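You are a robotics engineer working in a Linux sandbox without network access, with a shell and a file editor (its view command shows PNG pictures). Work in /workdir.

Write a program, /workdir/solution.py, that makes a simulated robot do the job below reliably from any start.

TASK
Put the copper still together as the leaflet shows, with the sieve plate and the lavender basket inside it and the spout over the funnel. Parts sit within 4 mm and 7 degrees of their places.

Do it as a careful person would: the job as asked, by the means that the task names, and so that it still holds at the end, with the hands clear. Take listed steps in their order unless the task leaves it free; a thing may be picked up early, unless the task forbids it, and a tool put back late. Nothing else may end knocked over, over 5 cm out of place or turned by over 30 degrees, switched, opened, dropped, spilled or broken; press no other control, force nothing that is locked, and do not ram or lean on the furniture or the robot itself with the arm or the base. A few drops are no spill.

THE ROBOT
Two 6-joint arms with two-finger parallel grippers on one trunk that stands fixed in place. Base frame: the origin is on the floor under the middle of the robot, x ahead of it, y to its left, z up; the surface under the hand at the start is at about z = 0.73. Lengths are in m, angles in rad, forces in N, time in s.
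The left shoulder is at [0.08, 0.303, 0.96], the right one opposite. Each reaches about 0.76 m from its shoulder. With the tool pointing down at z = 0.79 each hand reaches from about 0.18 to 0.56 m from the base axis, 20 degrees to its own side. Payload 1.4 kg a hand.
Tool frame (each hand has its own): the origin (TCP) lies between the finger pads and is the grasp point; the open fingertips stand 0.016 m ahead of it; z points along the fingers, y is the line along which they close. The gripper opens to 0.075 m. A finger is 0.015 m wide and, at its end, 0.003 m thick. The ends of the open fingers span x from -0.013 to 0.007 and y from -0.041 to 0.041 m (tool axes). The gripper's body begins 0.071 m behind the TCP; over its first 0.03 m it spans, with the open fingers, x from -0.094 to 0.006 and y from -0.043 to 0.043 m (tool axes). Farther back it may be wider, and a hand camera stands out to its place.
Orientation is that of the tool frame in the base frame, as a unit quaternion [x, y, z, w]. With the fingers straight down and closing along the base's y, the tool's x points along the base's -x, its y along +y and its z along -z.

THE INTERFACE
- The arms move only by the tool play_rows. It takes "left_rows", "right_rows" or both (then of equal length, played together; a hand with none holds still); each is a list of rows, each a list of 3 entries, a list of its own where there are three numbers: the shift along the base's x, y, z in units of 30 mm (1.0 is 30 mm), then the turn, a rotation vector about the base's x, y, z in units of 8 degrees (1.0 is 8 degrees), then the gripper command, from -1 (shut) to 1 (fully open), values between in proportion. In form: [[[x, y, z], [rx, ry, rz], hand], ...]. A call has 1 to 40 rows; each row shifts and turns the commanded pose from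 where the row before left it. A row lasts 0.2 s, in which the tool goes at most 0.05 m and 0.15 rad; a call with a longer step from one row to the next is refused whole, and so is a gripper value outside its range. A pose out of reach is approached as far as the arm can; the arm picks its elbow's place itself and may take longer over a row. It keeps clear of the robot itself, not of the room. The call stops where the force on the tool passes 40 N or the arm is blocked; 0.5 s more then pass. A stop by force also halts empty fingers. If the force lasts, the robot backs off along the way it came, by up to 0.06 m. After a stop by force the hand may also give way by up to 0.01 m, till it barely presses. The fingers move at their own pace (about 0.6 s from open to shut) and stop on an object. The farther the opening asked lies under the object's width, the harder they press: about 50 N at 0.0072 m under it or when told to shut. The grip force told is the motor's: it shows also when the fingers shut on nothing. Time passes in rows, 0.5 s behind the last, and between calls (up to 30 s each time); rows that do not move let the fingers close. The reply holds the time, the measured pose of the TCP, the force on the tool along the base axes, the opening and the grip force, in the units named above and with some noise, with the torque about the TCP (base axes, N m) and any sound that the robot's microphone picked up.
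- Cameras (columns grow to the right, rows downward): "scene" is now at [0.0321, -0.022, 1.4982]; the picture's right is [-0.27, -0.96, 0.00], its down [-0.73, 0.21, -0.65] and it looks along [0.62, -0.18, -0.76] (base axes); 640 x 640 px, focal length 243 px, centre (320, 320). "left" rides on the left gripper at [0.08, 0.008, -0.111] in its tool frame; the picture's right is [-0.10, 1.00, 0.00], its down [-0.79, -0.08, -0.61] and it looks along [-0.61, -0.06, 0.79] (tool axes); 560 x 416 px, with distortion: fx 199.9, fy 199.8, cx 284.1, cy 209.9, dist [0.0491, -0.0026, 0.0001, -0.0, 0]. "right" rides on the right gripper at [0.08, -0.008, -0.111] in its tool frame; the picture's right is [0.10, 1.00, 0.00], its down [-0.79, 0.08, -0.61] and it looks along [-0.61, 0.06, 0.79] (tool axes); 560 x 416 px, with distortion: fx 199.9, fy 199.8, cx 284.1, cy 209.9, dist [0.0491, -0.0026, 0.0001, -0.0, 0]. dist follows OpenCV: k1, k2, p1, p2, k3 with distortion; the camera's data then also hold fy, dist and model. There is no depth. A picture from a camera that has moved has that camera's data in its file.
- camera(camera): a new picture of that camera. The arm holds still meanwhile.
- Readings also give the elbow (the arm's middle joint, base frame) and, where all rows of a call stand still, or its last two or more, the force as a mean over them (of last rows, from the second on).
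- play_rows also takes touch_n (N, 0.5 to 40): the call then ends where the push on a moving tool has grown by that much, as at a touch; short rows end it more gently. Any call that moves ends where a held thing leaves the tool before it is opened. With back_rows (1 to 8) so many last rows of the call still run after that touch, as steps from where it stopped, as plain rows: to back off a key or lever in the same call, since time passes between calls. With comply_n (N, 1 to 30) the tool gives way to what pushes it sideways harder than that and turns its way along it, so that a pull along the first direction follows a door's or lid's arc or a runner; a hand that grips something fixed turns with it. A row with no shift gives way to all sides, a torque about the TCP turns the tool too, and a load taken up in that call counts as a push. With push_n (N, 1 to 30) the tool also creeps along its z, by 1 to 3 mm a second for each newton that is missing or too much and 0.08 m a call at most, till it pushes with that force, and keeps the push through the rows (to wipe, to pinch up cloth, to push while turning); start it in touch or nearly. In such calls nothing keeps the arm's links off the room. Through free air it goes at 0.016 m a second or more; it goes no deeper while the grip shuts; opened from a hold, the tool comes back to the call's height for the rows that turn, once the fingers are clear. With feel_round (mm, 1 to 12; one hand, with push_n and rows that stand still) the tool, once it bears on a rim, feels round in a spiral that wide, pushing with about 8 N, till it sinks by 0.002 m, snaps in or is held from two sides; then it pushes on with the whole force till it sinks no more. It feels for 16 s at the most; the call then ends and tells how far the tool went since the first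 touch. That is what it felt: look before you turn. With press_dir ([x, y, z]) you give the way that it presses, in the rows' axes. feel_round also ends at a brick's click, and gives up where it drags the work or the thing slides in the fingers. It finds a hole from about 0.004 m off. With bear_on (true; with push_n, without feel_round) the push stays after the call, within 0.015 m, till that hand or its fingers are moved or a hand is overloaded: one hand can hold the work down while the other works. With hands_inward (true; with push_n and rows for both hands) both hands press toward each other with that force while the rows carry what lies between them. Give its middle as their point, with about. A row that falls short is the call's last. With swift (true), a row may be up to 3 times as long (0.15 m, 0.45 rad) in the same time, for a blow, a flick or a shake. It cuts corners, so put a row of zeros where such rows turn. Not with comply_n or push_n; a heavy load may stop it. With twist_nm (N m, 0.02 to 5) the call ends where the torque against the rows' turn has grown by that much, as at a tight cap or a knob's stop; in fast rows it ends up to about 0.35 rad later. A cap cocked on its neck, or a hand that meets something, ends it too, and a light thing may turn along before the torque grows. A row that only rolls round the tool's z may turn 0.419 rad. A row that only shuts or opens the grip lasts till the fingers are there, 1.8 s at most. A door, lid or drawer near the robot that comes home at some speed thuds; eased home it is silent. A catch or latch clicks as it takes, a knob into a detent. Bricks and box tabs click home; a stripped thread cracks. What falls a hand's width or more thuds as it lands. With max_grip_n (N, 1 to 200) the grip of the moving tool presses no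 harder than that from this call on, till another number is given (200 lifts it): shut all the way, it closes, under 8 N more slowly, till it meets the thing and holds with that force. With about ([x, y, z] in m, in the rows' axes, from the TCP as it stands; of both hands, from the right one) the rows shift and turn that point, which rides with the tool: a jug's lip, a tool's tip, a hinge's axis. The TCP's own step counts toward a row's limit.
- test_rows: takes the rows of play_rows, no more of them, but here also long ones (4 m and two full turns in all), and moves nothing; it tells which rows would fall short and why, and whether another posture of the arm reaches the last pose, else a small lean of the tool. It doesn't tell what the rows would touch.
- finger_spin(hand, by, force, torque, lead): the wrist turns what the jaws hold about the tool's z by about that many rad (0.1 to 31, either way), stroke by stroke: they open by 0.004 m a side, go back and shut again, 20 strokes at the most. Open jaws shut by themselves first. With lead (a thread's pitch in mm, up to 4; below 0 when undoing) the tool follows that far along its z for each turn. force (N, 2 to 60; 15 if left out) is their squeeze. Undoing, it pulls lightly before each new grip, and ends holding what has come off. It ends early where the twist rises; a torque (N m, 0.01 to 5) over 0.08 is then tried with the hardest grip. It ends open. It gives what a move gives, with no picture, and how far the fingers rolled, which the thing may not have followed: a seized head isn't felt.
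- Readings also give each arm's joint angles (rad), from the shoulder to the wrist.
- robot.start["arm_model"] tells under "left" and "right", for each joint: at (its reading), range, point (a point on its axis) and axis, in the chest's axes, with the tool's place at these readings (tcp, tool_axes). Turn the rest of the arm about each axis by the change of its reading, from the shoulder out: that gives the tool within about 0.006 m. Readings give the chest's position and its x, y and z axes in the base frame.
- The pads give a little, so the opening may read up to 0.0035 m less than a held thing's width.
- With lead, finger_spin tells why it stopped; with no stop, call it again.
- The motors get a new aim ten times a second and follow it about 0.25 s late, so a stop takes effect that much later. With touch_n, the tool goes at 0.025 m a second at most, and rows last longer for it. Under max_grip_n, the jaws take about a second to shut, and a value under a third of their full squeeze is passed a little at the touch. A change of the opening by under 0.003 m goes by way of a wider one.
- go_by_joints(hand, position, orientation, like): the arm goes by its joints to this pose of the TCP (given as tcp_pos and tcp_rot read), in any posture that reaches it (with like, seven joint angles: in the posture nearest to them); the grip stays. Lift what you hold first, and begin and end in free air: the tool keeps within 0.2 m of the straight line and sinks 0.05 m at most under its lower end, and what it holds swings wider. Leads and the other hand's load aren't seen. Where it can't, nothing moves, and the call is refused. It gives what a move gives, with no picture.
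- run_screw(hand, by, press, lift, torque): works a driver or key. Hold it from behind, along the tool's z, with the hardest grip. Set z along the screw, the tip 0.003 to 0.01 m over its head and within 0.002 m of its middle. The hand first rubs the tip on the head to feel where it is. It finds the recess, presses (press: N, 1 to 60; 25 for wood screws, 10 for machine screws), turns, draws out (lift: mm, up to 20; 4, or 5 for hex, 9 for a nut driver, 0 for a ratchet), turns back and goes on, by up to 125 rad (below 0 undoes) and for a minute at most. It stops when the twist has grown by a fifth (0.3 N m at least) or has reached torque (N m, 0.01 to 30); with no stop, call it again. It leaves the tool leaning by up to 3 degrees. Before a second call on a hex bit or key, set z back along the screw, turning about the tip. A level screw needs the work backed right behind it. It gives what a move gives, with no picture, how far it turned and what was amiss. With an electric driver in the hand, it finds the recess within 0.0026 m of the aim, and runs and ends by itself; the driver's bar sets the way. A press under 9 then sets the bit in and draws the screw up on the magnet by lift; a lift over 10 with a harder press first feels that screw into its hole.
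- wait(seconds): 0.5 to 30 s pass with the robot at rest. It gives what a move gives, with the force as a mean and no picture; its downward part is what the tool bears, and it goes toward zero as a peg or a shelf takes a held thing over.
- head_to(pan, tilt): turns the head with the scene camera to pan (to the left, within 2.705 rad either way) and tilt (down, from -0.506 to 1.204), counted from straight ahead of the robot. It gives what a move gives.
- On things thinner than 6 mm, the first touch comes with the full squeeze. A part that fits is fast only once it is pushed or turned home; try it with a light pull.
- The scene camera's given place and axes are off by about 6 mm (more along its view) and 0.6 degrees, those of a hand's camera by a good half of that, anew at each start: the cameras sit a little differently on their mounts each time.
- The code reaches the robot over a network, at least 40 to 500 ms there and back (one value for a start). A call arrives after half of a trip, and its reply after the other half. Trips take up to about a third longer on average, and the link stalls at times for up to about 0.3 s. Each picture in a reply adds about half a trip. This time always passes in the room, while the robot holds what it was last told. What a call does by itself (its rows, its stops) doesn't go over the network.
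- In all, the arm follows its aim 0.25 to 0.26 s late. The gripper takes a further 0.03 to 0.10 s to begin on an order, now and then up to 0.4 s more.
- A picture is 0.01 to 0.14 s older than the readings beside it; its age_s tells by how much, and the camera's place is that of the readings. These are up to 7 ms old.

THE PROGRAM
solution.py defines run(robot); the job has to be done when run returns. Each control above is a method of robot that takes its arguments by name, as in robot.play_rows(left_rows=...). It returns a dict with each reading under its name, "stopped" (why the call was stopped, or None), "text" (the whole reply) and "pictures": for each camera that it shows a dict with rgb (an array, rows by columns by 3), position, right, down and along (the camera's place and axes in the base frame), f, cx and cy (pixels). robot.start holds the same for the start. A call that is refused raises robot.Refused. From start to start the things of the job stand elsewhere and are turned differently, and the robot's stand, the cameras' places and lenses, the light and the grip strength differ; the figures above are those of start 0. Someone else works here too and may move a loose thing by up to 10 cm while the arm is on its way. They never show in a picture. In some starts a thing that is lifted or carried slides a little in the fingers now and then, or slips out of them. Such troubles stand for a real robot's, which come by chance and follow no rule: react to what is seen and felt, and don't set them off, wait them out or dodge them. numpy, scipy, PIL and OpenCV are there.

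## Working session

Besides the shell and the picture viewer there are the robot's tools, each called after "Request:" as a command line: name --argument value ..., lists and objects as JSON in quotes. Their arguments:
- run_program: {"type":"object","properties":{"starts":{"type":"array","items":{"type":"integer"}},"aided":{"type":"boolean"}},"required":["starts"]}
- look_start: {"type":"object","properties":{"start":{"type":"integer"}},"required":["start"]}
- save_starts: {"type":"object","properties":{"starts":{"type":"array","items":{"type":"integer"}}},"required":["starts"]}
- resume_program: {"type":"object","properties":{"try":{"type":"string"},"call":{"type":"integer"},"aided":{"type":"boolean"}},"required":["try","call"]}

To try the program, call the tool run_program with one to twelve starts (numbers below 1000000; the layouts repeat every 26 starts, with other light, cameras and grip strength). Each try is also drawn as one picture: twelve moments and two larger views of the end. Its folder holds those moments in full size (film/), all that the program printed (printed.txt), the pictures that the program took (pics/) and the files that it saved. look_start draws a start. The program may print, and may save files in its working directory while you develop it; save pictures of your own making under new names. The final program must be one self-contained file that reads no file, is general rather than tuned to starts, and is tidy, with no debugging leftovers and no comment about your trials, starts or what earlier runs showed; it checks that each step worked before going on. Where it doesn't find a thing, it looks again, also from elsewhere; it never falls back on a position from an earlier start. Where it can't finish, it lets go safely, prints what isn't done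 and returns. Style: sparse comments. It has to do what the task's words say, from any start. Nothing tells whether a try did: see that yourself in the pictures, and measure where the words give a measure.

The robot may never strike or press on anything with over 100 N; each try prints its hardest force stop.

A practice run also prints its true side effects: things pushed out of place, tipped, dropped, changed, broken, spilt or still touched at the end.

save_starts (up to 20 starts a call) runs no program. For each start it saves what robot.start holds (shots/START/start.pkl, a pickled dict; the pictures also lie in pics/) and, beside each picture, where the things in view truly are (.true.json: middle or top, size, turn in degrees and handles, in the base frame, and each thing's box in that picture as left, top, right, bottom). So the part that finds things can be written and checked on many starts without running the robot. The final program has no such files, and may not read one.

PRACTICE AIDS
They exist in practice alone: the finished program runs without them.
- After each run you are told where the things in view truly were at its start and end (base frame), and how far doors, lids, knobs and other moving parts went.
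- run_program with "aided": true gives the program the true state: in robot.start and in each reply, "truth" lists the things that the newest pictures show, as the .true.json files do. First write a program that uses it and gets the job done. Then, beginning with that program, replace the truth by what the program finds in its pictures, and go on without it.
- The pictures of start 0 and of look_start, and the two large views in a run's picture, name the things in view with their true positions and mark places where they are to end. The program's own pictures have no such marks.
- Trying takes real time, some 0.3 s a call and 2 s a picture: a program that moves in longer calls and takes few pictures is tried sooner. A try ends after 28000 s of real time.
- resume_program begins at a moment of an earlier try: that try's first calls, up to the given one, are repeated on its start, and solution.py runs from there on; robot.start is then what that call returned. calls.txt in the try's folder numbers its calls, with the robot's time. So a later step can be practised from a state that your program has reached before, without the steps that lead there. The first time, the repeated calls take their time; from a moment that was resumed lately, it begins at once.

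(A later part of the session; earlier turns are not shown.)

```bash
cd /workdir; cat src/a_geom.py src/b_arm.py src/c_shapes.py
```

```text
"""Assembles the copper still: model-based vision, self-calibration, regrasp planning and guarded insertion."""
import collections
import functools
import itertools

import cv2
import numpy as np
from scipy.sparse.csgraph import dijkstra
from scipy.spatial import ConvexHull

cv2.setNumThreads(1)
MM, DEG = 1e-3, np.pi / 180
X, Y, Z = np.eye(3)
TABLE = 0.73
norm = np.linalg.norm


# ---------------------------------------------------------------- geometry

def rot(vector):
    return cv2.Rodrigues(np.asarray(vector, float))[0]


def rotvec(R):
    axis = np.array([R[2, 1] - R[1, 2], R[0, 2] - R[2, 0], R[1, 0] - R[0, 1]]) / 2
    sine, cosine = norm(axis), (R[0, 0] + R[1, 1] + R[2, 2] - 1) / 2
    if sine < 1e-6:
        return axis if cosine > 0 else cv2.Rodrigues(np.ascontiguousarray(R[:3, :3]))[0].ravel()
    return axis * np.arctan2(sine, cosine) / sine


def turns(axis, angles):
    """Rotation matrices about the x, y or z axis (0, 1, 2) for an array of angles."""
    c, s = np.cos(angles), np.sin(angles)
    i, j = (axis + 1) % 3, (axis + 2) % 3
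    R = np.zeros(np.shape(angles) + (3, 3))
    R[..., axis, axis], R[..., i, i], R[..., j, j], R[..., i, j], R[..., j, i] = 1, c, c, -s, s
    return R


def frame(p=(0, 0, 0), R=np.eye(3)):
    T = np.zeros(np.broadcast_shapes(np.shape(p)[:-1], np.shape(R)[:-2]) + (4, 4))
    T[..., :3, :3], T[..., :3, 3], T[..., 3, 3] = R, p, 1
    return T


def flat(x, y, z, yaw=0.0):
    return frame((x, y, z), turns(2, yaw))


def inv(T):
    R = np.swapaxes(T[..., :3, :3], -1, -2)
    return frame(-(R @ T[..., :3, 3:])[..., 0], R)


def apply(T, points):
    return points @ np.swapaxes(T[..., :3, :3], -1, -2) + (T[..., None, :3, 3] if T.ndim > 2 else T[:3, 3])


def shifted(T, by):
    return frame(T[..., :3, 3] + by, T[..., :3, :3])


def nudged(T, twist):
    return frame(T[:3, 3] + twist[:3], rot(twist[3:]) @ T[:3, :3])


def difference(A, B):
    return np.r_[A[:3, 3] - B[:3, 3], rotvec(A[:3, :3] @ B[:3, :3].T)]


def unit(v):
    return v / (norm(v, axis=-1, keepdims=True) + 1e-12)


def cross(a, b):
    return a[..., [1, 2, 0]] * b[..., [2, 0, 1]] - a[..., [2, 0, 1]] * b[..., [1, 2, 0]]


def dot(a, b):
    return np.einsum('...i,...i->...', a, b)


def skew(v):
    return np.array([[0, -v[2], v[1]], [v[2], 0, -v[0]], [-v[1], v[0], 0]])


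def lever(p):
    """Turns a twist about the point p into a twist about the origin."""
    A = np.eye(6)
    A[:3, 3:] = skew(p)
    return A


def aligning(a, b):
    """The smallest rotation that takes the direction a to b."""
    axis = cross(a, b)
    if norm(axis) < 1e-9:
        return np.eye(3) if a @ b > 0 else rot(np.pi * unit(cross(a, a[[1, 2, 0]] + 0.1 * X)))
    return rot(unit(axis) * np.arctan2(norm(axis), a @ b))


def tilt_of(T):
    return np.arccos(np.clip(T[..., 2, 2], -1, 1))


def yaw_of(T):
    return np.arctan2(T[..., 1, 0] - T[..., 0, 1], T[..., 0, 0] + T[..., 1, 1])


def wrap(angle, period=2 * np.pi):
    return (angle + period / 2) % period - period / 2


def spread(lengths, step):
    """Evenly spaced samples on several curves: the curve of each sample and its fraction along it."""
    counts = np.ceil(np.asarray(lengths) / step).astype(int)
    which = np.repeat(np.arange(len(counts)), counts)
    return which, (np.arange(len(which)) - (np.cumsum(counts) - counts)[which] + 0.5) / counts[which]


def segment_distance(points, a, b):
    """Distances from points (..., n, 3) to segments (..., m, 3), as (..., n, m)."""
    d, p = (b - a)[..., None, :, :], points[..., None, :] - a[..., None, :, :]
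    t = np.clip(dot(p, d) / (dot(d, d) + 1e-12), 0, 1)
    return norm(p - t[..., None] * d, axis=-1)


ANY, COPPER, BRASS, BLUE, PURPLE, BLACK, WHITE, STEEL, PINE, WALNUT, GREY, GREEN = range(12)


def edge_rows(point, tangent, side, lift, near, far, tag):
    """Edge samples: place, direction, the side facing away from colour `near`, a way off the surface, colours."""
    rows = np.empty((len(point), 15))
    rows[:, :3], rows[:, 3:6], rows[:, 6:9], rows[:, 9:12] = point, tangent, side, lift
    rows[:, 12], rows[:, 13], rows[:, 14] = near, far, tag
    return rows


class Lathe:
    """A solid of revolution. Profile in mm, from the bottom outwards and up; a third entry changes the colour."""

    def __init__(self, profile, at=(0, 0, 0), vague=()):
        self.at, self.vague = np.array(at) * MM, list(vague)
        self.rz = np.array([p[:2] for p in profile], float) * MM
        self.colour = np.array(list(itertools.accumulate(profile[:-1], lambda c, p: p[2] if p[2:] else c, initial=0))[1:])
        self.length = norm(np.diff(self.rz, axis=0), axis=1)
        self.along = np.diff(self.rz, axis=0) / self.length[:, None]
        self.normal = self.along[:, ::-1] * (1, -1)
        self.offset = dot(self.normal, self.rz[:-1])

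    @staticmethod
    def swept(rz, phi):
        return np.stack([rz[:, 0] * np.cos(phi), rz[:, 0] * np.sin(phi), rz[:, 1]], 1)

    def edges(self, eye, step):
        eye = eye - self.at
        rho, phi0 = np.hypot(*eye[:2]) + 1e-9, np.arctan2(eye[1], eye[0])
        cosine = (self.offset - self.normal[:, 1] * eye[2]) / (self.normal[:, 0] * rho + 1e-12)
        k, t = spread(self.length * (abs(cosine) < 1) * (self.length > 0.4 * step), step)
        phi = phi0 + np.r_[np.arccos(cosine[k]), -np.arccos(cosine[k])]
        k, t = np.tile(k, 2), np.tile(t, 2)
        out = self.swept(self.normal[k], phi)
        flanks = edge_rows(self.swept(self.rz[k] + self.along[k] * (t * self.length[k])[:, None], phi) + self.at,
                           self.swept(self.along[k], phi), out, out, self.colour[k], ANY, k + t)
        radii = self.rz[1:-1, 0].copy()
        radii[[v - 1 for v in self.vague]] = 0
        k, t = spread(2 * np.pi * radii, step)
        phi = phi0 + 2 * np.pi * t
        point = self.swept(self.rz[k + 1], phi)
        n0, n1 = self.swept(self.normal[k], phi), self.swept(self.normal[k + 1], phi)
        front0, front1 = dot(n0, eye - point) > 0, dot(n1, eye - point) > 0
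        c0, c1 = self.colour[k], self.colour[k + 1]
        both = front0 & front1
        keep = (both & ((dot(n0, n1) < 0.6) | (c0 != c1))) | (
            (front0 != front1) & (dot(self.normal[k], self.along[k + 1]) < 0))
        side = np.where(both[:, None], self.swept(self.along[k] + self.along[k + 1], phi), n0 + n1)
        rims = edge_rows(point + self.at, np.stack([-np.sin(phi), np.cos(phi), 0 * phi], 1), side, unit(n0 + n1),
                         np.where(front0, c0, c1), np.where(both, c1, ANY), k + 1)
        return np.vstack([flanks, rims[keep]])

    def hides(self, eye, points):
        o, d = eye - self.at, points - eye
        nr, nz = self.normal.T
        c, dz = self.offset - nz * o[2], nz * d[:, 2:]
        dd, od, oo = dot(d[:, :2], d[:, :2])[:, None], (d[:, :2] @ o[:2])[:, None], o[:2] @ o[:2]
        a, b = nr ** 2 * dd - dz ** 2 + 1e-18, nr ** 2 * od + dz * c
        disc = c * c * dd + 2 * c * dz * od + dz * dz * oo - nr ** 2 * (oo * dd - od * od)
        root = abs(nr) * np.sqrt(np.maximum(disc, 0))
        t = np.array([-b - root, -b + root]) / a
        r = np.sqrt(np.maximum(oo + t * (2 * od + t * dd), 0)) - self.rz[:-1, 0]
        z = o[2] + t * d[:, 2:] - self.rz[:-1, 1]
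        s = r * self.along[:, 0] + z * self.along[:, 1]
        return ((t > 0) & (t < 1) & (s >= 0) & (s <= self.length) & (abs(r * nr + z * nz) < 1e-6)).any((0, 2))

    def cloud(self, step):
        k, t = spread(self.length, step)
        rz = np.vstack([self.rz[k] + self.along[k] * (t * self.length[k])[:, None], self.rz[1:-1]])
        k, t = spread(2 * np.pi * rz[:, 0], step)
        return self.swept(rz[k], 2 * np.pi * t) + self.at


class Hull:
    """A convex solid from its corners in mm."""

    def __init__(self, corners, colour, crease=0.6):
        self.corners, self.colour, self.crease = np.array(corners, float) * MM, colour, crease
        hull = ConvexHull(self.corners)
        self.triangles, planes = hull.simplices, hull.equations
        self.planes = planes[np.unique(planes.round(6), axis=0, return_index=True)[1]]
        pairs = [(f, g) for f, near in enumerate(hull.neighbors) for g in near
                 if f < g and planes[f, :3] @ planes[g, :3] < 0.99999]
        self.ends = np.array([np.intersect1d(*hull.simplices[[f, g]]) for f, g in pairs])
        self.faces = planes[np.array(pairs), :3]

    def edges(self, eye, step):
        a, b = self.corners[self.ends.T]
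        front = dot(self.faces, (eye - a)[:, None]) > 0
        both = front.all(1)
        keep = np.where(both, dot(self.faces[:, 0], self.faces[:, 1]) < self.crease, front.any(1))
        k, t = spread(norm(b - a, axis=1) * keep, step)
        out = unit(self.faces.sum(1))[k]
        side = np.where(both[k, None], (self.faces[:, 1] - self.faces[:, 0])[k], out)
        return edge_rows(a[k] + (b - a)[k] * t[:, None], unit(b - a)[k], side, out, self.colour,
                         np.where(both[k], self.colour, ANY), k + t)

    def hides(self, eye, points):
        rate = (points - eye) @ self.planes[:, :3].T
        t = -(self.planes[:, :3] @ eye + self.planes[:, 3]) / (rate + 1e-15)
        return np.where(rate < 0, t, 0).max(1, initial=0) < np.where(rate >= 0, t, 1).min(1, initial=1)

    def distance(self, points):
        return (points @ self.planes[:, :3].T + self.planes[:, 3]).max(-1)

    def cloud(self, step):
        points = []
        for a, b, c in self.corners[self.triangles]:
            a, b, c = max([(a, b, c), (b, c, a), (c, a, b)], key=lambda t: -norm(t[1] - t[2]))
            for s in np.linspace(0, 1, int(max(norm(b - a), norm(c - a)) / step) + 2):
                points.append(np.linspace(a + s * (b - a), a + s * (c - a), int(s * norm(b - c) / step) + 2))
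        return np.vstack(points)


def box(x, y, z, colour):
    return Hull(list(itertools.product(x, y, z)), colour)


class Tube:
    """A round tube along a path in mm."""

    def __init__(self, path, radius, colour):
        self.path, self.radius, self.colour = np.array(path, float) * MM, radius * MM, colour

    def samples(self, step):
        d = np.diff(self.path, axis=0)
        k, t = spread(norm(d, axis=1), step)
        return self.path[k] + d[k] * t[:, None], unit(d)[k], k + t

    def edges(self, eye, step):
        centre, tangent, tag = self.samples(step)
        out = unit(cross(tangent, eye - centre))
        return np.vstack([edge_rows(centre + s * self.radius * out, tangent, s * out, s * out, self.colour, ANY, tag)
                          for s in (1, -1)])

    def hides(self, eye, points):
        centres = self.samples(0.7 * self.radius)[0]
        return segment_distance(centres, np.broadcast_to(eye, points.shape), points).min(0) < self.radius

    def cloud(self, step):
        centre, tangent, _ = self.samples(step)
        u = unit(cross(tangent, Y + 0.01 * X))
        v = cross(tangent, u)
        return np.vstack([centre + self.radius * (np.cos(a) * u + np.sin(a) * v) for a in np.arange(8) * np.pi / 4])


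class Mark:
    """A closed outline on a level face, anticlockwise in mm: the rim of a hole or a label."""

    def __init__(self, outline, z, inside, outside):
        self.path = np.array([(*p, z) for p in list(outline) + [outline[0]]], float) * MM
        self.colour, self.outside = inside, outside

    def edges(self, eye, step):
        d = np.diff(self.path, axis=0)
        run = np.r_[0, np.cumsum(norm(d, axis=1))]
        place = np.interp(spread(run[-1:], step)[1] * run[-1], run, np.arange(len(run)))
        k = place.astype(int)
        return edge_rows(self.path[k] + d[k] * (place - k)[:, None], unit(d)[k], cross(unit(d)[k], Z), Z,
                         self.colour, self.outside, place)

    def hides(self, eye, points):
        return np.zeros(len(points), bool)

    def cloud(self, step):
        return self.path


def circle(x, y, r):
    return [(x + r * np.cos(a), y + r * np.sin(a)) for a in np.arange(48) * np.pi / 24]


def rectangle(x, y, a, b):
    return [(x - a, y - b), (x + a, y - b), (x + a, y + b), (x - a, y + b)]


def thinned(points, step):
    return points[np.unique(np.floor(points / step).astype(int), axis=0, return_index=True)[1]]


class Shape:
    def __init__(self, *pieces, step=3 * MM):
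        self.pieces, clouds = pieces, [p.cloud(step) for p in pieces]
        self.cloud = thinned(np.vstack(clouds), 0.8 * step)
        self.centre = (self.cloud.min(0) + self.cloud.max(0)) / 2
        self.radius = norm(self.cloud - self.centre, axis=1).max() + step / 2
        self.girth = np.median(np.ptp(self.cloud, axis=0))
        hulls = [ConvexHull(np.vstack([c, c - 0.1 * MM * Z]) if isinstance(p, Mark) else c) for p, c in zip(pieces, clouds)]
        self.hulls, self.planes = [h.points[h.vertices] for h in hulls], [h.equations for h in hulls]
        self.colours = {int(c) for p in pieces for c in np.ravel(p.colour)}

    def distance(self, points):
        """Roughly how far points lie outside the convex pieces."""
        return np.min([(points @ planes[:, :3].T + planes[:, 3]).max(-1) for planes in self.planes], 0)

    def hides(self, eye, points):
        hidden = np.zeros(len(points), bool)
        near = np.flatnonzero(segment_distance(self.centre[None], np.broadcast_to(eye, points.shape), points)[0]
                              < self.radius)
        if len(near):
            hidden[near] = np.any([p.hides(eye, points[near]) for p in self.pieces], 0)
        return hidden

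    def edges(self, eye, step):
        parts = [p.edges(eye, step) for p in self.pieces]
        rows = np.vstack(parts)
        rows[:, 14] += 100 * np.repeat(np.arange(len(parts)), [len(p) for p in parts])
        return rows[~self.hides(eye, rows[:, :3] + 0.25 * MM * rows[:, 9:12])]


# ---------------------------------------------------------------- the arms

HANDS = {'left': 1, 'right': -1}
DOWN = np.diag([-1.0, 1.0, -1.0])
UPPER_ARM, FOREARM, WRIST, TOOL = 0.264, np.array([0.245, 0, 0.06]), 0.074, np.array([0.044, 0, 0.1663])
LOWEST = np.array([-2.5, -1.53, 0.035, -1.535, -1.535, -2.059])
HIGHEST = np.array([2.5, 2.05, 3.05, 1.535, 1.535, 2.059])
OPEN = 0.075


def other(hand):
    return 'left' if hand == 'right' else 'right'


def root(hand):
    return np.array([0.06, 0.3 * HANDS[hand], 0.96])


def chain(hand, q):
    """For joint angles (..., 6): a point on each joint's axis, the axes and the tool's pose."""
    swing = turns(2, q[..., 0])
    shoulder = root(hand) + 0.02 * swing[..., 0]
    elbow = shoulder + UPPER_ARM * (swing @ turns(1, q[..., 1]))[..., 2]
    pitch = elbow + swing @ turns(1, q[..., 1] + q[..., 2] - np.pi / 2) @ FOREARM
    link = swing @ turns(1, q[..., 1:4].sum(-1) - np.pi)
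    wrist = pitch - WRIST * link[..., 2]
    flange = link @ turns(0, q[..., 4])
    R = flange @ turns(2, q[..., 5]) @ DOWN
    points = np.stack([root(hand) + 0 * wrist, shoulder, elbow, pitch, wrist, wrist], -2)
    axes = np.stack([swing[..., 2], swing[..., 1], swing[..., 1], swing[..., 1], link[..., 0], flange[..., 2]], -2)
    return points, axes, frame(wrist + R @ TOOL, R)


def forward(hand, q):
    return chain(hand, q)[2]


def inverse(hand, T):
    """Joint angles for tool poses (..., 4, 4) and how far they are from the nearest limit (below 0: out of reach)."""
    wrist = T[..., :3, 3] - T[..., :3, :3] @ TOOL - root(hand)
    swing = np.arctan2(wrist[..., 1], wrist[..., 0])
    M = turns(2, -swing) @ T[..., :3, :3] @ DOWN
    pitch = np.arctan2(M[..., 0, 2], M[..., 2, 2])
    r = np.hypot(wrist[..., 0], wrist[..., 1]) - 0.02 + WRIST * np.sin(pitch)
    z = wrist[..., 2] + WRIST * np.cos(pitch)
    fore = norm(FOREARM)
    cosine = (r * r + z * z - UPPER_ARM ** 2 - fore ** 2) / (2 * UPPER_ARM * fore)
    bend = np.arccos(np.clip(cosine, -1, 1))
    shoulder = np.arctan2(r, z) - np.arctan2(fore * np.sin(bend), UPPER_ARM + fore * np.cos(bend))
    elbow = bend + np.arctan2(FOREARM[2], FOREARM[0])
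    q = np.stack([swing, shoulder, elbow, pitch + np.pi - shoulder - elbow,
                  -np.arcsin(np.clip(M[..., 1, 2], -1, 1)), np.arctan2(M[..., 1, 0], M[..., 1, 1])], -1)
    return q, np.minimum(np.minimum(q - LOWEST, HIGHEST - q).min(-1), (bend - 0.25) / 2)


def sag(hand, q):
    """Gravity's torque on joints 2 to 6, one column each."""
    points, axes, T = chain(hand, q)
    torque = dot(cross(points[4] + T[:3, :3] @ (0.01, 0, 0.06) - points, -Z), axes)
    for j, mass in enumerate((0.6, 0.5, 0.3)):
        torque[:j + 2] += mass * dot(cross(points[j + 1:j + 3].mean(0) - points, -Z), axes)[:j + 2]
    return np.diag(torque)[:, 1:]


def pointing(azimuth, lean):
    """The tool leaning away from straight down towards an azimuth, its fingers closing level."""
    return turns(2, azimuth) @ turns(1, -np.asarray(lean)) @ DOWN


def camera_mount(side):
    axes = np.array([[-0.0973 * side, 0.9953, 0], [-0.7877, -0.0769 * side, -0.6113], [-0.6084, -0.0597 * side, 0.7914]])
    u, _, v = np.linalg.svd(axes.T)
    return frame((0.080, 0.008 * side, -0.1113), u @ v)


MOUNT = {hand: camera_mount(side) for hand, side in HANDS.items()}


# ---------------------------------------------------------------- the kit (mm)

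class Part:
    """A shape, where it belongs on its parent, how many ways round it fits (0: any) and where fingers can pinch it."""

    def __init__(self, parent, seat, ways, grips, *pieces):
        self.parent, self.seat, self.ways, self.shape = parent, np.array(seat) * MM, ways, Shape(*pieces)
        self.grips = [(np.array(a if np.ndim(a) else (0, 0, a)) * MM, np.array(b if np.ndim(b) else (0, 0, b)) * MM, w * MM)
                      for a, b, w in grips]


# A grip is a stretch of an axis and the width round it. The parts are listed in the leaflet's order.
PARTS = {
    'flask': Part('base', (97, 0, 10), 0, [(2, 27.5, 34), (38, 48, 17)],
                  Lathe([(0, 0, BLUE), (15.8, 0), (17, 1.3), (17, 27.7), (8.5, 38), (8.5, 48), (0, 48)])),
    'pillar': Part('base', (35, 0, 4), 4, [(35, 78, 18)], box((-9, 9), (-9, 9), (0, 78), PINE)),
    'burner': Part('base', (-85, 0, 16), 0, [(1, 17.5, 30)],
                   Lathe([(0, 0, BRASS), (14, 0), (15, 1), (15, 17.5), (12, 20.7), (7, 22), (7, 26), (2.8, 26, WHITE),
                          (2.8, 31), (0, 31)])),
    'funnel': Part('flask', (0, 0, 36), 0, [(21.6, 30, 34)],
                   Lathe([(2.5, 0, WHITE), (4.3, 0), (4.3, 9.4), (17, 21.6), (17, 30), (15.2, 30), (15.2, 23),
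                          (2.5, 10.9), (2.5, 0.01)])),
    'stove': Part('base', (-85, 0, 16), 0, [(26, 48, 58)],
                  Lathe([(26.5, 0, BLACK), (29, 0), (29, 48), (26.5, 48), (26.5, 0.01)])),
    'bucket': Part('pillar', (0, 0, 68), 1, [(32, 69, 56.6)],
                   Lathe([(0, 10, COPPER), (28.3, 10), (28.3, 68.7), (27.5, 70), (26.2, 70), (25.8, 68), (25.8, 12.5),
                          (0, 12.5)], vague=[6]),
                   box((-19, 19), (-19, 19), (0, 10), BRASS),
                   Tube([(28, 0, 20), (59.5, 0, 19), (62, 0, 16.5), (62, 0, 9)], 3, BRASS)),
    'boiler': Part('stove', (0, 0, 42), 0, [(56, 70, 42)],
                   Lathe([(0, 0, COPPER), (23.7, 0), (24.6, 1.9), (29.5, 5.6), (34.3, 13.1), (36.3, 24.1),
                          (36.6, 26.7, BRASS), (37.3, 28), (36.6, 29.3, COPPER), (34.8, 41.4), (27.4, 50.8), (21, 56),
                          (21, 70), (18.6, 70), (18.6, 56), (0, 56)], vague=[13, 14])),
    'coil': Part('bucket', (0, 0, 12.5), 0, [(65, 78, 18), (20, 42, 48)],
                 Lathe([(0, 0, COPPER), (23.6, 0), (24.9, 1.2), (24.9, 3), (24, 4), (24, 42), (18, 42), (18, 3), (4.3, 3),
                        (4.3, 65), (9, 65), (9, 78), (6.6, 78), (5.2, 75), (5.2, 68), (0, 68)], vague=[4, 5, 6, 7, 8])),
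    'sieve': Part('boiler', (0, 0, 53.5), 0, [(16.4, 26, 12)],
                  Lathe([(0, 0, STEEL), (17, 0), (17, 2), (2.4, 2, BRASS), (2.4, 16.4), (6, 16.4), (6, 25.5), (5, 26.5),
                         (0, 26.5)])),
    'column': Part('boiler', (0, 0, 62), 0, [(22, 52, 42)],
                   Lathe([(13, 0, COPPER), (16.8, 0), (16.8, 8), (21, 8), (21, 43.5, BRASS), (21.6, 45), (21.6, 47.3),
                          (21, 48.7, COPPER), (21, 52), (18.6, 52), (18.6, 25), (13, 25), (13, 0.01)], vague=[10, 11])),
    'basket': Part('column', (0, 0, 24), 0, [(28, 37.5, 12), (1, 16, 34.4)],
                   Lathe([(0, 0, ANY), (16, 0), (17.2, 1.1), (17.2, 16), (15.8, 15.8, PURPLE), (2.4, 15.2, ANY),
                          (2.4, 28, BRASS), (6, 28), (6, 37), (5, 38), (0, 38)], vague=[5])),
    'helmet': Part('column', (0, 0, 44), 0, [(46, 56, 18)],
                   Lathe([(0, 0, COPPER), (16.8, 0), (16.8, 8), (21, 8), (25.1, 12), (27.8, 19.7), (26.6, 28.1),
                          (20.3, 36.1), (11.8, 41.6), (9, 45.7), (9, 56), (6.6, 56), (5.2, 53), (5.2, 46), (0, 46)])),
    'swan': Part('helmet', (60, 0, -9), 1, [((-60, 0, 76), (-60, 0, 91), 18), ((-20, 0, 85), (0, 0, 82.3), 8.8)],
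                 Lathe([(0, 56, COPPER), (4, 56), (4, 65, BRASS), (9, 65), (9, 91), (4.2, 91), (3.3, 89), (3.3, 80),
                        (0, 80)], at=(-60, 0, 0)),
                 Lathe([(0, 0, COPPER), (4, 0), (4, 9.3, BRASS), (8, 9.3), (8, 16), (0, 16)], at=(60, 0, 0)),
                 Tube([(-52.2, 0, 72.4), (-35.9, 0, 81.8), (-18.5, 0, 84.9), (3.3, 0, 81.6), (22.7, 0, 71.8),
                       (41.1, 0, 55), (53.5, 0, 38.5), (59.3, 0, 25.7), (60, 0, 15)], 4.4, COPPER)),
    'thermometer': Part('swan', (-60, 0, 80), 0, [(21, 31, 26)],
                        Lathe([(0, 0, STEEL), (2.9, 0), (2.9, 21), (13, 21), (13, 31), (12.2, 31, WHITE), (0, 31)])),
}
SHAPES = {name: part.shape for name, part in PARTS.items()} | {
    'base': Shape(box((-145, 145), (-60, 60), (0, 16), WALNUT),
                  Lathe([(16.3, 16, BRASS), (25.3, 16), (25.3, 20), (23.7, 22), (16.3, 22), (16.3, 16.01)], at=(-85, 0, 0)),
                  Mark(circle(97, 0, 18), 16, WALNUT, WALNUT), Mark(rectangle(35, 0, 9.6, 9.6), 16, WALNUT, WALNUT),
                  Mark(rectangle(0, -47, 45, 6.5), 16, WHITE, WALNUT)),
    'boiler board': Shape(box((-100, 100), (-145, 145), (0, 12), PINE)),
    'cooler board': Shape(box((-100, 100), (-145, 145), (0, 16), PINE),
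                          Lathe([(0, 16, PINE), (9, 16), (9, 72), (0, 72)], at=(-60, 112, 0))),
    'leaflet': Shape(Hull([(x, y, z) for x in (-210, 210) for y, z in ((-96, 0), (-92, 0), (44, 264), (40, 265))], ANY),
                     step=4 * MM),
    'table': Shape(Hull([(x, y, z) for x, y in rectangle(0, 0, 350, 530) for z in (0, -0.1)], GREY), step=0.05),
}


# ---------------------------------------------------------------- the gripper (mm, tool axes)

def finger(side):
    sections = [(15, -2.6, 6.6, -0.3, 2.6), (-12, -26, 6.9, -0.2, 6.9), (-30.2, -42.3, 7.8, 1.2, 13.3),
                (-48, -65.7, 8, 2.7, 20.5), (-55, -88.5, 8.1, 2.6, 22.6), (-67, -89, 8.5, 3.5, 22)]
    hulls = [Hull([(x, side * y, s[0]) for s in pair for x in s[1:3] for y in s[3:]], BLACK, crease=-2)
             for pair in zip(sections, sections[1:])]
    for hull in hulls:
        z = hull.corners[hull.ends, 2]
        real = (z[:, 0] != z[:, 1]) | (z[:, 0] > 0)
        hull.ends, hull.faces = hull.ends[real], hull.faces[real]
    return Shape(*hulls)


FINGERS = {side: finger(side) for side in (1, -1)}
PALM = Shape(box((-94, 8), (-60, 60), (-84, -67), BLACK), box((-94, 8), (-46, 46), (-101, -84), BLACK),
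             box((-60, -20), (-40, 40), (-70, -60), BLACK),
             Lathe([(0, -200, BLACK), (32, -200), (32, -101), (0, -101)], at=(-44, 0, 0)), step=6 * MM)
CAMERAS = {hand: Shape(Hull(apply(mount, box((-14, 14), (-14, 14), (-27, -1), BLACK).corners) / MM, BLACK),
                       Tube([(-15, 0, -118), apply(mount, -0.015 * Z) / MM], 8, BLACK), step=6 * MM)
           for hand, mount in MOUNT.items()}
LIMB_RADIUS = 0.047
PLATFORM = Shape(box((-170, 168), (-445, 445), (810, 842), BLACK), step=0.05)


def limbs(hand, q):
    """Centres of the spheres that cover an arm from its upper arm to its wrist."""
    points, axes, _ = chain(hand, q)
    shoulder, elbow, pitch, wrist = (points[..., k, :] for k in (1, 2, 3, 4))
    return np.stack([shoulder + t * (elbow - shoulder) for t in (0.6, 0.8)]
                    + [elbow + t * (pitch - elbow) for t in np.linspace(0, 1, 6)]
                    + [wrist, wrist + 0.04 * axes[..., 4, :]], -2)
```

```bash
cd /workdir; cat src/d_view.py src/e_belief.py src/f_rig.py
```

```text
# ---------------------------------------------------------------- pictures

GLARE = 0.4  # pixels by which the bright side of an edge spreads over the dark one

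# Mean, spread and correlations of each material's log colour (R/G, G/B, G) relative to the table's.
MATERIALS = {
    COPPER: (0.54, 0.57, -0.73, 0.14, 0.18, 0.40, 0.85, -0.72, -0.59),
    BRASS: (0.21, 0.56, -0.34, 0.08, 0.22, 0.44, 0.83, -0.68, -0.49),
    BLUE: (-0.28, -0.33, -0.13, 0.08, 0.08, 0.22, 0.76, -0.34, 0),
    PURPLE: (0.19, -0.44, -0.67, 0.05, 0.08, 0.25, 0, 0, 0),
    BLACK: (0.01, -0.04, -1.3, 0.055, 0.07, 0.40, 0.69, 0, 0),
    WHITE: (0.02, 0, 0.24, 0.035, 0.04, 0.30, 0.6, 0, -0.3),
    STEEL: (0, -0.03, -0.08, 0.04, 0.05, 0.32, 0.75, 0, -0.2),
    PINE: (0.16, 0.19, -0.10, 0.046, 0.07, 0.22, 0.88, -0.47, -0.44),
    WALNUT: (0.13, 0.05, -0.45, 0.06, 0.06, 0.25, 0.86, -0.75, -0.65),
    GREY: (0, 0, 0, 0.038, 0.045, 0.16, 0.85, 0, 0),
    GREEN: (-0.38, 0.1, -0.5, 0.1, 0.06, 0.3, -0.3, 0.3, 0),
}
TINT_LOW, TINT_STEP, TINT_BINS = np.array([-1, -1, -3]), np.array([0.025, 0.025, 0.125]), np.array([88, 100, 36])


def tints(rgb):
    r, g, b = np.moveaxis(np.log(rgb + np.float32(6)), -1, 0)
    return np.stack([r - g, g - b, g], -1)


def likeness_table():
    """For each material and tint: how well the material explains it, next to the one that does so best."""
    grid = (np.indices(TINT_BINS).reshape(3, -1).T + 0.5) * TINT_STEP + TINT_LOW
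    density = np.full((len(MATERIALS) + 1, len(grid)), 0.02, np.float32)
    for colour, (*m, ab, al, bl) in MATERIALS.items():
        cov = np.array([[1, ab, al], [ab, 1, bl], [al, bl, 1]]) * np.outer(m[3:], m[3:])
        far = dot((grid - m[:3]) @ np.linalg.inv(cov), grid - m[:3])
        density[colour] = 0.07 * (1 + far / 5) ** -4 / np.sqrt(np.linalg.det(cov))
    density[ANY] = density.max(0)
    return density / (density + 0.1 * density[ANY]) * 1.1


LIKENESS = likeness_table()


class View:
    """One picture with its lens, and the camera pose that is believed for it."""

    def __init__(self, name, picture):
        self.name, self.rgb = name, np.ascontiguousarray(picture['rgb'][..., :3], np.uint8)
        u, _, v = np.linalg.svd(np.array([picture['right'], picture['down'], picture['along']], float).T)
        self.told = self.pose = frame(picture['position'], u @ v)
        self.f = np.array([picture['f'], picture.get('fy', picture['f'])], float)
        self.c = np.array([picture['cx'], picture['cy']], float)
        self.k = np.array(picture.get('dist', (0, 0)), float)[:2]
        self.size = np.array(self.rgb.shape[1::-1])
        self.q, self.width, self.seen, self.fixed, self.blockers, self.white = {}, {}, {}, [], [], None

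    def balance(self):
        """Takes the table's colour from the spots where it should be bare."""
        spots = np.mgrid[0.27:0.8:0.02, -0.5:0.3:0.02, TABLE:1].reshape(3, -1).T
        spots = spots[self.project(spots)[1]]
        spots = spots[~self.hidden(spots + MM * Z)]
        x, y = self.project(spots)[0].astype(int).T
        seen = tints(self.rgb[y, x] if len(spots) > 20 else self.rgb[::9, ::9].reshape(-1, 3))
        self.white = np.array([-0.04, -0.03, 4.9])
        for width in (2.5, 2, 1.5, 1, 1):
            weight = np.exp(-0.5 * norm((seen - self.white) / (0.04, 0.04, 0.25) / width, axis=1) ** 2) + 1e-12
            self.white = weight @ seen / weight.sum()

    def tint_bins(self, rgb):
        if self.white is None:
            self.balance()
        bins = ((tints(rgb) - self.white - TINT_LOW) / TINT_STEP).astype(int)
        return np.ravel_multi_index(np.moveaxis(bins, -1, 0), TINT_BINS, 'clip').astype(np.int32)

    def project(self, points):
        """Pixels of world points, and whether they lie in the picture."""
        p = (points - self.pose[:3, 3]) @ self.pose[:3, :3]
        x = p[..., :2] / np.maximum(p[..., 2:], 1e-3)
        r2 = np.minimum(dot(x, x), 4)[..., None]
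        pixels = x * (1 + r2 * (self.k[0] + r2 * self.k[1])) * self.f + self.c
        return pixels, (p[..., 2] > 0.02) & (pixels > 3).all(-1) & (pixels < self.size - 4).all(-1)

    def slope(self, points):
        """How the pixels of world points move with them, (n, 2, 3)."""
        p = (points - self.pose[:3, 3]) @ self.pose[:3, :3]
        x = p[:, :2] / p[:, 2:]
        r2 = dot(x, x)[:, None, None]
        lens = (1 + r2 * (self.k[0] + r2 * self.k[1])) * np.eye(2) \
            + 2 * (self.k[0] + 2 * r2 * self.k[1]) * x[:, :, None] * x[:, None]
        pinhole = np.concatenate([np.broadcast_to(np.eye(2), lens.shape), -x[:, :, None]], 2) / p[:, 2:, None]
        return self.f[:, None] * lens @ pinhole @ self.pose[:3, :3].T

    def may_show(self, shape, T):
        towards = apply(T, shape.centre) - self.pose[:3, 3]
        distance = norm(towards)
        if distance < 1.2 * shape.radius:
            return True
        off_axis = np.arccos(towards @ self.pose[:3, 2] / distance)
        return off_axis < 1.05 + np.arcsin(shape.radius / distance) and shape.radius * self.f[0] > 4 * distance

    def hidden(self, points, skip=None):
        hidden = np.zeros(len(points), bool)
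        for name, shape, T in self.blockers:
            if name != skip and len(points):
                back = inv(T)
                hidden |= shape.hides(apply(back, self.pose[:3, 3]), apply(back, points))
        return hidden


class Outline:
    """The edges of a shape as a view should show them, and the picture's edges found near them."""

    def __init__(self, view, shape, T, name=None, spacing=2.5, alone=False):
        eye = view.pose[:3, 3]
        self.view, self.range = view, norm(apply(T, shape.centre) - eye)
        step = max(spacing * self.range / view.f[0], shape.radius / 40)
        rows = shape.edges(apply(inv(T), eye), step)
        points = apply(T, rows[:, :3])
        keep = view.project(points)[1]
        if not alone:
            keep[keep] = ~view.hidden(points[keep] + 0.4 * MM * rows[keep, 9:12] @ T[:3, :3].T, name)
        rows, points = rows[keep], points[keep]
        slope = view.slope(points)
        tangent = (slope @ (rows[:, 3:6] @ T[:3, :3].T)[..., None])[..., 0]
        side = (slope @ (rows[:, 6:9] @ T[:3, :3].T)[..., None])[..., 0]
        normal = unit(tangent[:, ::-1] * (1, -1))
        self.normal = normal * np.where(dot(normal, side) < 0, -1, 1)[:, None]
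        self.rows, self.points, self.pixels = rows, points, view.project(points)[0]
        self.weight = np.minimum(norm(tangent, axis=1) * step / spacing, 1)
        pull = np.einsum('ni,nij->nj', self.normal, slope)
        self.jacobian = np.hstack([pull, cross(points, pull)])

    def __len__(self):
        return len(self.points)

    def search(self, reach, count=4):
        """Keeps the strongest edges across each sample within `reach` pixels, with their plausibility."""
        offsets = np.arange(-reach - 0.5, reach + 0.6, 0.5)
        at = (self.pixels[:, None] + self.normal[:, None] * offsets[:, None]).astype(np.float32)
        gx, gy = (cv2.remap(g, at, None, cv2.INTER_CUBIC) for g in gradients(self.view))
        nx, ny = self.normal.T[:, :, None, None].astype(np.float32)
        across, along = norm(gx * nx + gy * ny, axis=2), norm(gy * nx - gx * ny, axis=2)
        before, middle, after = across[:, :-2], across[:, 1:-1], across[:, 2:]
        strength = np.maximum(middle - 1.5 * along[:, 1:-1], 0) * (middle > before) * (middle >= after)
        best = np.argsort(-strength / (1 + abs(offsets[1:-1]) / reach), axis=1)[:, :count]
        before, middle, after, strength = (np.take_along_axis(a, best, 1) for a in (before, middle, after, strength))
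        self.found = offsets[1:-1][best] + 0.25 * np.clip((after - before) / (2 * middle - before - after + 1e-6), -2, 2)
        at = self.pixels[:, None] + self.normal[:, None] * self.found[..., None]
        near, far = (cv2.remap(self.view.rgb, (at + s * self.normal[:, None]).astype(np.float32), None,
                               cv2.INTER_LINEAR).astype(int) for s in (-1.5, 1.5))
        self.found += GLARE * (far - near).sum(2) / ((far + near).sum(2) + 3)
        self.trust = strength / (strength + 6)
        for rgb, colour in ((near, self.rows[:, 12:13]), (far, self.rows[:, 13:14])):
            self.trust *= 0.12 + 0.88 * LIKENESS[colour.astype(int), self.view.tint_bins(rgb)]
        return self

    def match(self, moved, blur):
        """For samples moved by so many pixels: how sure each has an edge, and how far on that edge lies."""
        miss = self.found - moved[:, None]
        share = self.trust * np.exp(-0.5 * (miss / np.reshape(blur, (-1, 1))) ** 2)
        total = share.sum(1)
        return self.weight * total / (total + 0.15), (share * miss).sum(1) / (total + 1e-9)

    def support(self, moved=0.0, blur=0.8):
        return self.match(moved + np.zeros(len(self)), blur)[0].sum() / (self.weight.sum() + 1e-9)


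@functools.lru_cache(6)
def gradients(view):
    image = view.rgb.astype(np.float32)
    image = cv2.GaussianBlur(image + 0.7 * (image - image.mean(2, keepdims=True)), (0, 0), 0.5)
    return cv2.Scharr(image, -1, 1, 0) / 32, cv2.Scharr(image, -1, 0, 1) / 32


# ---------------------------------------------------------------- estimation

def variances(*sigmas):
    return np.diag(np.concatenate([np.atleast_1d(s) for s in sigmas]) ** 2.0)


def loose(shift, turn):
    return variances([shift * MM] * 3, [turn * DEG] * 3)


def resting(shift, yaw, height=0.1, tilt=0.1):
    return variances(np.array([shift, shift, height]) * MM, np.array([tilt, tilt, yaw]) * DEG)


def both(R):
    return np.kron(np.eye(2), R[:3, :3])


ZEROS, PLAY, GIVE, STAND, LENS = slice(0, 6), slice(6, 12), slice(12, 17), slice(17, 23), slice(23, 29)
BACKLASH, SLACK = 2.1e-3, np.array([1.8, 0.8, 1.2, 1.5, 1.2, 1.2]) * 1e-3
COMPLIANCE = np.array([0.011, 0.009, 0.052, 0.12, 0.08])
ARM_PRIOR = variances(np.array([1, 1.3, 1.5, 2.5, 2.5, 2.5]) * DEG, SLACK, [0.004, 0.005, 0.015, 0.04, 0.05],
                      [5 * MM] * 3, np.array([0.7, 1, 0.01]) * DEG, np.array([2.5, 2.5, 4]) * MM, [0.5 * DEG] * 3)
HEAD_PRIOR = variances(np.array([6, 6, 12]) * MM, [0.8 * DEG] * 3)


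def model_error(shape, T, view):
    """How wrong a fit may be however many edges it has. Apparent size tells little about distance."""
    centre = apply(T, shape.centre)
    sight = centre - view.pose[:3, 3]
    cov = variances([0.08 * MM + 4e-4 * norm(sight)] * 3, [0.15 * MM / shape.radius] * 3)
    cov[:3, :3] += np.outer(sight, sight) * (0.7 * MM / shape.girth) ** 2
    return lever(centre) @ cov @ lever(centre).T


class Belief:
    """One Kalman filter over the arms' errors (joint zeros, play, sag, camera mount) and the poses of all things."""

    def __init__(self):
        self.error = {'left': np.zeros(29), 'right': np.zeros(29), 'scene': np.zeros(6)}
        self.q = {hand: np.zeros(6) for hand in HANDS}
        self.lag = {hand: 0.0 for hand in HANDS}
        self.pose, self.holder, self.slot, self.start, self.cov = {}, {}, {}, {}, np.zeros((0, 0))
        self.last_seen = {}
        self.forget_certainty()

    def forget_certainty(self):
        """Makes room for going through the same pictures again, without drifting from the nominal robot."""
        priors = {'left': ARM_PRIOR, 'right': ARM_PRIOR, 'scene': HEAD_PRIOR}
        if self.start:
            self.correct(-sum(self.cov[:, self.slot[name]] @ (self.start[name] / np.diag(priors[name])) for name in priors))
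        for name, prior in priors.items():
            self.reset(name, prior)
            self.error[name][PLAY] = 0
            self.start[name] = self.error[name].copy()

    def reset(self, name, cov):
        if name not in self.slot:
            self.slot[name] = slice(len(self.cov), len(self.cov) + len(cov))
            self.cov = np.pad(self.cov, (0, len(cov)))
        s = self.slot[name]
        self.cov[s], self.cov[:, s] = 0, 0
        self.cov[s, s] = cov

    def put(self, name, T, cov):
        self.pose[name] = T
        self.holder.pop(name, None)
        self.reset(name, cov)

    def drop(self, name):
        self.last_seen[name] = self.world(name)
        del self.pose[name]
        self.holder.pop(name, None)

    def loosen(self, name, cov):
        self.cov[self.slot[name], self.slot[name]] += cov

    def advance(self, hand, q):
        """Takes a new joint reading. The first joint lags by its backlash; other play is forgotten with distance."""
        keep = np.exp(-norm(q - self.q[hand]) / 0.3)
        s = np.arange(PLAY.start, PLAY.stop) + self.slot[hand].start
        self.lag[hand] = np.clip(self.lag[hand] + self.q[hand][0] - q[0], -BACKLASH, BACKLASH)
        self.q[hand] = q
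        self.error[hand][PLAY] *= keep
        self.cov[s] *= keep
        self.cov[:, s] *= keep
        self.cov[s, s] += (1 - keep ** 2) * SLACK ** 2

    def bend(self, hand, q):
        e = self.error[hand]
        return e[ZEROS] + e[PLAY] + sag(hand, q) @ (COMPLIANCE + e[GIVE]) + self.lag[hand] * np.eye(6)[0]

    def joints(self, hand):
        return self.q[hand] + self.bend(hand, self.q[hand])

    def reading_for(self, hand, joints):
        return joints - self.bend(hand, joints - self.bend(hand, joints))

    def stand(self, hand):
        """Where the arm is really mounted, as a motion of its nominal place."""
        return nudged(frame(root(hand)), self.error[hand][STAND]) @ frame(-root(hand))

    def tool(self, hand):
        return self.stand(hand) @ forward(hand, self.joints(hand))

    def lens(self, name):
        e = self.error[name][-6:]
        return frame(e[:3], rot(e[3:]))

    def world(self, name):
        return self.tool(self.holder[name]) @ self.pose[name] if name in self.holder else self.pose[name]

    def camera(self, view):
        return (self.tool(view.name) @ MOUNT[view.name] if view.name in HANDS else view.told) @ self.lens(view.name)

    def tool_jacobian(self, hand):
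        points, axes, _ = chain(hand, self.joints(hand))
        stand = self.stand(hand)
        points, axes = apply(stand, points), axes @ stand[:3, :3].T
        S = np.vstack([cross(points, axes).T, axes.T])
        A = np.zeros((6, len(self.cov)))
        A[:, self.slot[hand]] = np.hstack([S, S, S @ sag(hand, self.q[hand]), lever(points[0]), np.zeros((6, 6))])
        return A

    def camera_jacobian(self, view):
        A = self.tool_jacobian(view.name) if view.name in HANDS else np.zeros((6, len(self.cov)))
        stop = self.slot[view.name].stop
        A[:, stop - 6:stop] = lever(view.pose[:3, 3]) @ both(view.pose)
        return A

    def jacobian(self, name):
        """How the state twists a thing, or a hand, about the world's origin."""
        if name in HANDS:
            return self.tool_jacobian(name)
        hand = self.holder.get(name)
        A = self.tool_jacobian(hand) if hand else np.zeros((6, len(self.cov)))
        A[:, self.slot[name]] = lever(self.world(name)[:3, 3]) @ (both(self.tool(hand)) if hand else np.eye(6))
        return A

    def hand_over(self, name, hand):
        """From now on the thing rides with this hand, or rests in the world if there is none."""
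        T, A = self.world(name), self.jacobian(name)
        A = lever(-T[:3, 3]) @ (A - self.tool_jacobian(hand) if hand else A)
        self.holder.pop(name, None)
        if hand:
            self.holder[name] = hand
            T, A = inv(self.tool(hand)) @ T, both(self.tool(hand)).T @ A
        F = np.eye(len(self.cov))
        F[self.slot[name]] = A
        self.pose[name], self.cov = T, F @ self.cov @ F.T

    def correct(self, step):
        for name, s in self.slot.items():
            if name in self.error:
                self.error[name] += step[s]
            elif name in self.pose:
                self.pose[name] = nudged(self.pose[name], step[s])

    def measure(self, A, miss, noise):
        gain = np.linalg.solve(A @ self.cov @ A.T + noise, A @ self.cov).T
        self.cov = self.cov - gain @ A @ self.cov
        self.cov = (self.cov + self.cov.T) / 2
        self.correct(gain @ miss)

    def expect(self, name, T, noise, parent=None):
        """A thing should be at this pose, which is as uncertain as its parent's."""
        now, A = self.world(name), self.jacobian(name) - (self.jacobian(parent) if parent else 0)
        self.measure(lever(-now[:3, 3]) @ A, difference(T, now), noise)

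    def centre_in_grip(self, name, point):
        """This point of a held thing lies midway between the pads."""
        T, A = self.pose[name], np.zeros((1, len(self.cov)))
        A[0, self.slot[name]] = np.r_[Y, cross(T[:3, :3] @ point, Y)]
        self.loosen(name, np.outer(A[0, self.slot[name]], A[0, self.slot[name]]) * (2 * MM) ** 2)
        self.measure(A, -apply(T, point)[1:2], variances(0.25 * MM))

    def observe(self, view, layout):
        """Fits all things to the edges of a picture. `layout` lists name, shape and pose of what may be in it."""
        identity, total, seen = np.eye(len(self.cov)), np.zeros(len(self.cov)), {}
        for lap in range(4):
            view.pose, view.blockers = self.camera(view), layout(view)
            camera, groups = self.camera_jacobian(view), []
            for name, shape, T in view.blockers:
                owner = name.split(':')[0]
                if name.endswith(':') or not view.may_show(shape, T):
                    continue
                outline = Outline(view, shape, T, name)
                if len(outline) >= 8:
                    A = self.jacobian(owner) - camera
                    doubt = np.sqrt(dot(outline.jacobian @ (A @ self.cov @ A.T), outline.jacobian))
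                    doubt = np.minimum(doubt, (20, 2, 1, 1)[lap])
                    outline.search(min(int(3 + 2.5 * doubt.max()), 36))
                    groups.append((name, outline, A, doubt, model_error(shape, T, view)))
            if not groups:
                return {}
            step = np.zeros(len(self.cov))
            if lap == 0 and np.median(np.concatenate([g[3] for g in groups])) > 2.5:
                step, ease = self.best_guess(groups, camera), (0.3, 0.2, 0.15, 0.1)
            else:
                ease = (1, 0.7, 0.5, 0.35, 0.2, 0.1, 0, 0, 0)
            for share in ease:
                H, b = np.zeros_like(identity), np.zeros(len(identity))
                for name, outline, A, doubt, floor in groups:
                    J, blur = outline.jacobian, np.hypot(0.6, share * doubt)
                    moved = J @ (A @ step)
                    sure, miss = outline.match(moved, blur)
                    weighted = J.T * sure / blur ** 2
                    damp = np.linalg.inv(np.eye(6) + weighted @ J @ floor)
                    H += A.T @ (damp @ weighted @ J) @ A
                    b += A.T @ (damp @ weighted @ (miss + moved + J @ (A @ total)))
                posterior = np.linalg.solve(identity + self.cov @ H, self.cov)
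                step = posterior @ b - total
            self.correct(step)
            total += step
            moves = {g[0]: g[1].jacobian @ (g[2] @ step) for g in groups}
            seen = {g[0]: (g[1].support(moves[g[0]]), g[1].weight.sum()) for g in groups}
            if max(np.percentile(abs(m), 80) for m in moves.values()) < 1.2 and ease[-1] == 0:
                break
        self.cov = (posterior + posterior.T) / 2
        view.pose, view.blockers = self.camera(view), layout(view)
        return seen

    def best_guess(self, groups, camera):
        """Searches the camera poses that the belief allows for the one whose edges fit best."""
        spread_ = camera @ self.cov @ camera.T
        gain = self.cov @ camera.T @ np.linalg.inv(spread_)
        every = max(sum(len(g[1]) for g in groups) // 400, 1)
        J = np.vstack([g[1].jacobian @ (g[2] @ gain) for g in groups])[::every]
        found = np.vstack([g[1].found for g in groups])[::every]
        trust = np.vstack([g[1].trust * g[1].weight[:, None] for g in groups])[::every]
        rng, factor = np.random.default_rng(0), np.linalg.cholesky(spread_)
        offsets = np.arange(-60, 61)
        guesses = rng.normal(size=(3000, 6))
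        for blur, jitter in ((4, 0.35), (3, 0.2), (2, 0.1), (1.5, 0.05), (1.2, 0)):
            table = (trust[..., None] * np.exp(-0.5 * ((found[..., None] - offsets) / blur) ** 2)).max(1)
            moved = np.clip(np.rint(guesses @ (J @ factor).T).astype(int) + 60, 0, 120)
            score = table[np.arange(len(J)), moved].sum(1) - 0.5 * dot(guesses, guesses)
            best = guesses[np.argsort(-score)[:30]]
            guesses = np.repeat(best, 40, 0) + jitter * rng.normal(size=(1200, 6))
        return gain @ factor @ best[0]


# ---------------------------------------------------------------- the robot

def from_quaternion(q):
    return rot(2 * np.arctan2(norm(q[:3]), q[3]) * unit(np.array(q[:3], float)))


class Rig:
    """The robot's controls. All moves are relative to the last reading, which also updates the belief."""

    def __init__(self, robot, belief):
        self.robot, self.belief, self.reading = robot, belief, {}
        self.take(robot.start)
        self.opening = {hand: OPEN for hand in HANDS}

    def take(self, reply):
        self.reading.update(reply)
        for hand in HANDS:
            if hand + '_tcp_pos' in reply:
                T = frame(reply[hand + '_tcp_pos'], from_quaternion(reply[hand + '_tcp_rot']))
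                self.belief.advance(hand, inverse(hand, T)[0])
        return reply.get('stopped')

    def width(self, hand):
        return self.reading[hand + '_grip_width']

    def pose(self, hand):
        return forward(hand, self.belief.q[hand])

    def play(self, hand, poses, still=2, **options):
        """Leads the hand through poses, one a row. Returns why it was stopped, if it was."""
        poses = [self.pose(hand), *poses]
        steps = [difference(b, a) for a, b in zip(poses, poses[1:])] + [np.zeros(6)] * still
        grip = float(np.clip(2 * self.opening[hand] / OPEN - 1, -1, 1))
        rows = [[(s[:3] / 0.03).tolist(), (s[3:] / (8 * DEG)).tolist(), grip] for s in steps]
        for first in range(0, len(rows), 40):
            stopped = self.take(self.robot.play_rows(**{hand + '_rows': rows[first:first + 40]}, **options))
            if stopped:
                return stopped
        return None

    def follow(self, hand, route, pace=0.035, **options):
        """Moves along straight lines in joint space through these readings, easing in and out."""
        route = np.array([self.belief.q[hand], *route])
        leg, t = spread(abs(np.diff(route, axis=0)).max(1) + 1e-9, 0.004)
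        poses = forward(hand, np.vstack([route[:1], route[leg] + np.diff(route, axis=0)[leg] * t[:, None], route[-1:]]))
        turn = norm(np.diff(poses[:, :3, :3], axis=0), axis=(1, 2)) / np.sqrt(2)
        run = np.r_[0, np.cumsum(np.maximum(norm(np.diff(poses[:, :3, 3], axis=0), axis=1) / pace, turn / (3.3 * pace)))]
        speeds = np.minimum(np.arange(int(run[-1]) + 4) + 1, 3)
        marks = np.cumsum(np.minimum(speeds, speeds[::-1]))
        return self.play(hand, poses[np.searchsorted(run, marks / marks[-1] * run[-1]).clip(0, len(run) - 1)], **options)

    def set_opening(self, hand, width, **options):
        self.opening[hand] = width
        return self.play(hand, [], **options)

    def photo(self, camera):
        view = View(camera, self.robot.camera(camera=camera)['pictures'][camera])
        if camera in HANDS:
            self.belief.advance(camera, inverse(camera, view.told @ inv(MOUNT[camera]))[0])
        view.q, view.width = dict(self.belief.q), {hand: self.width(hand) for hand in HANDS}
        return view
```

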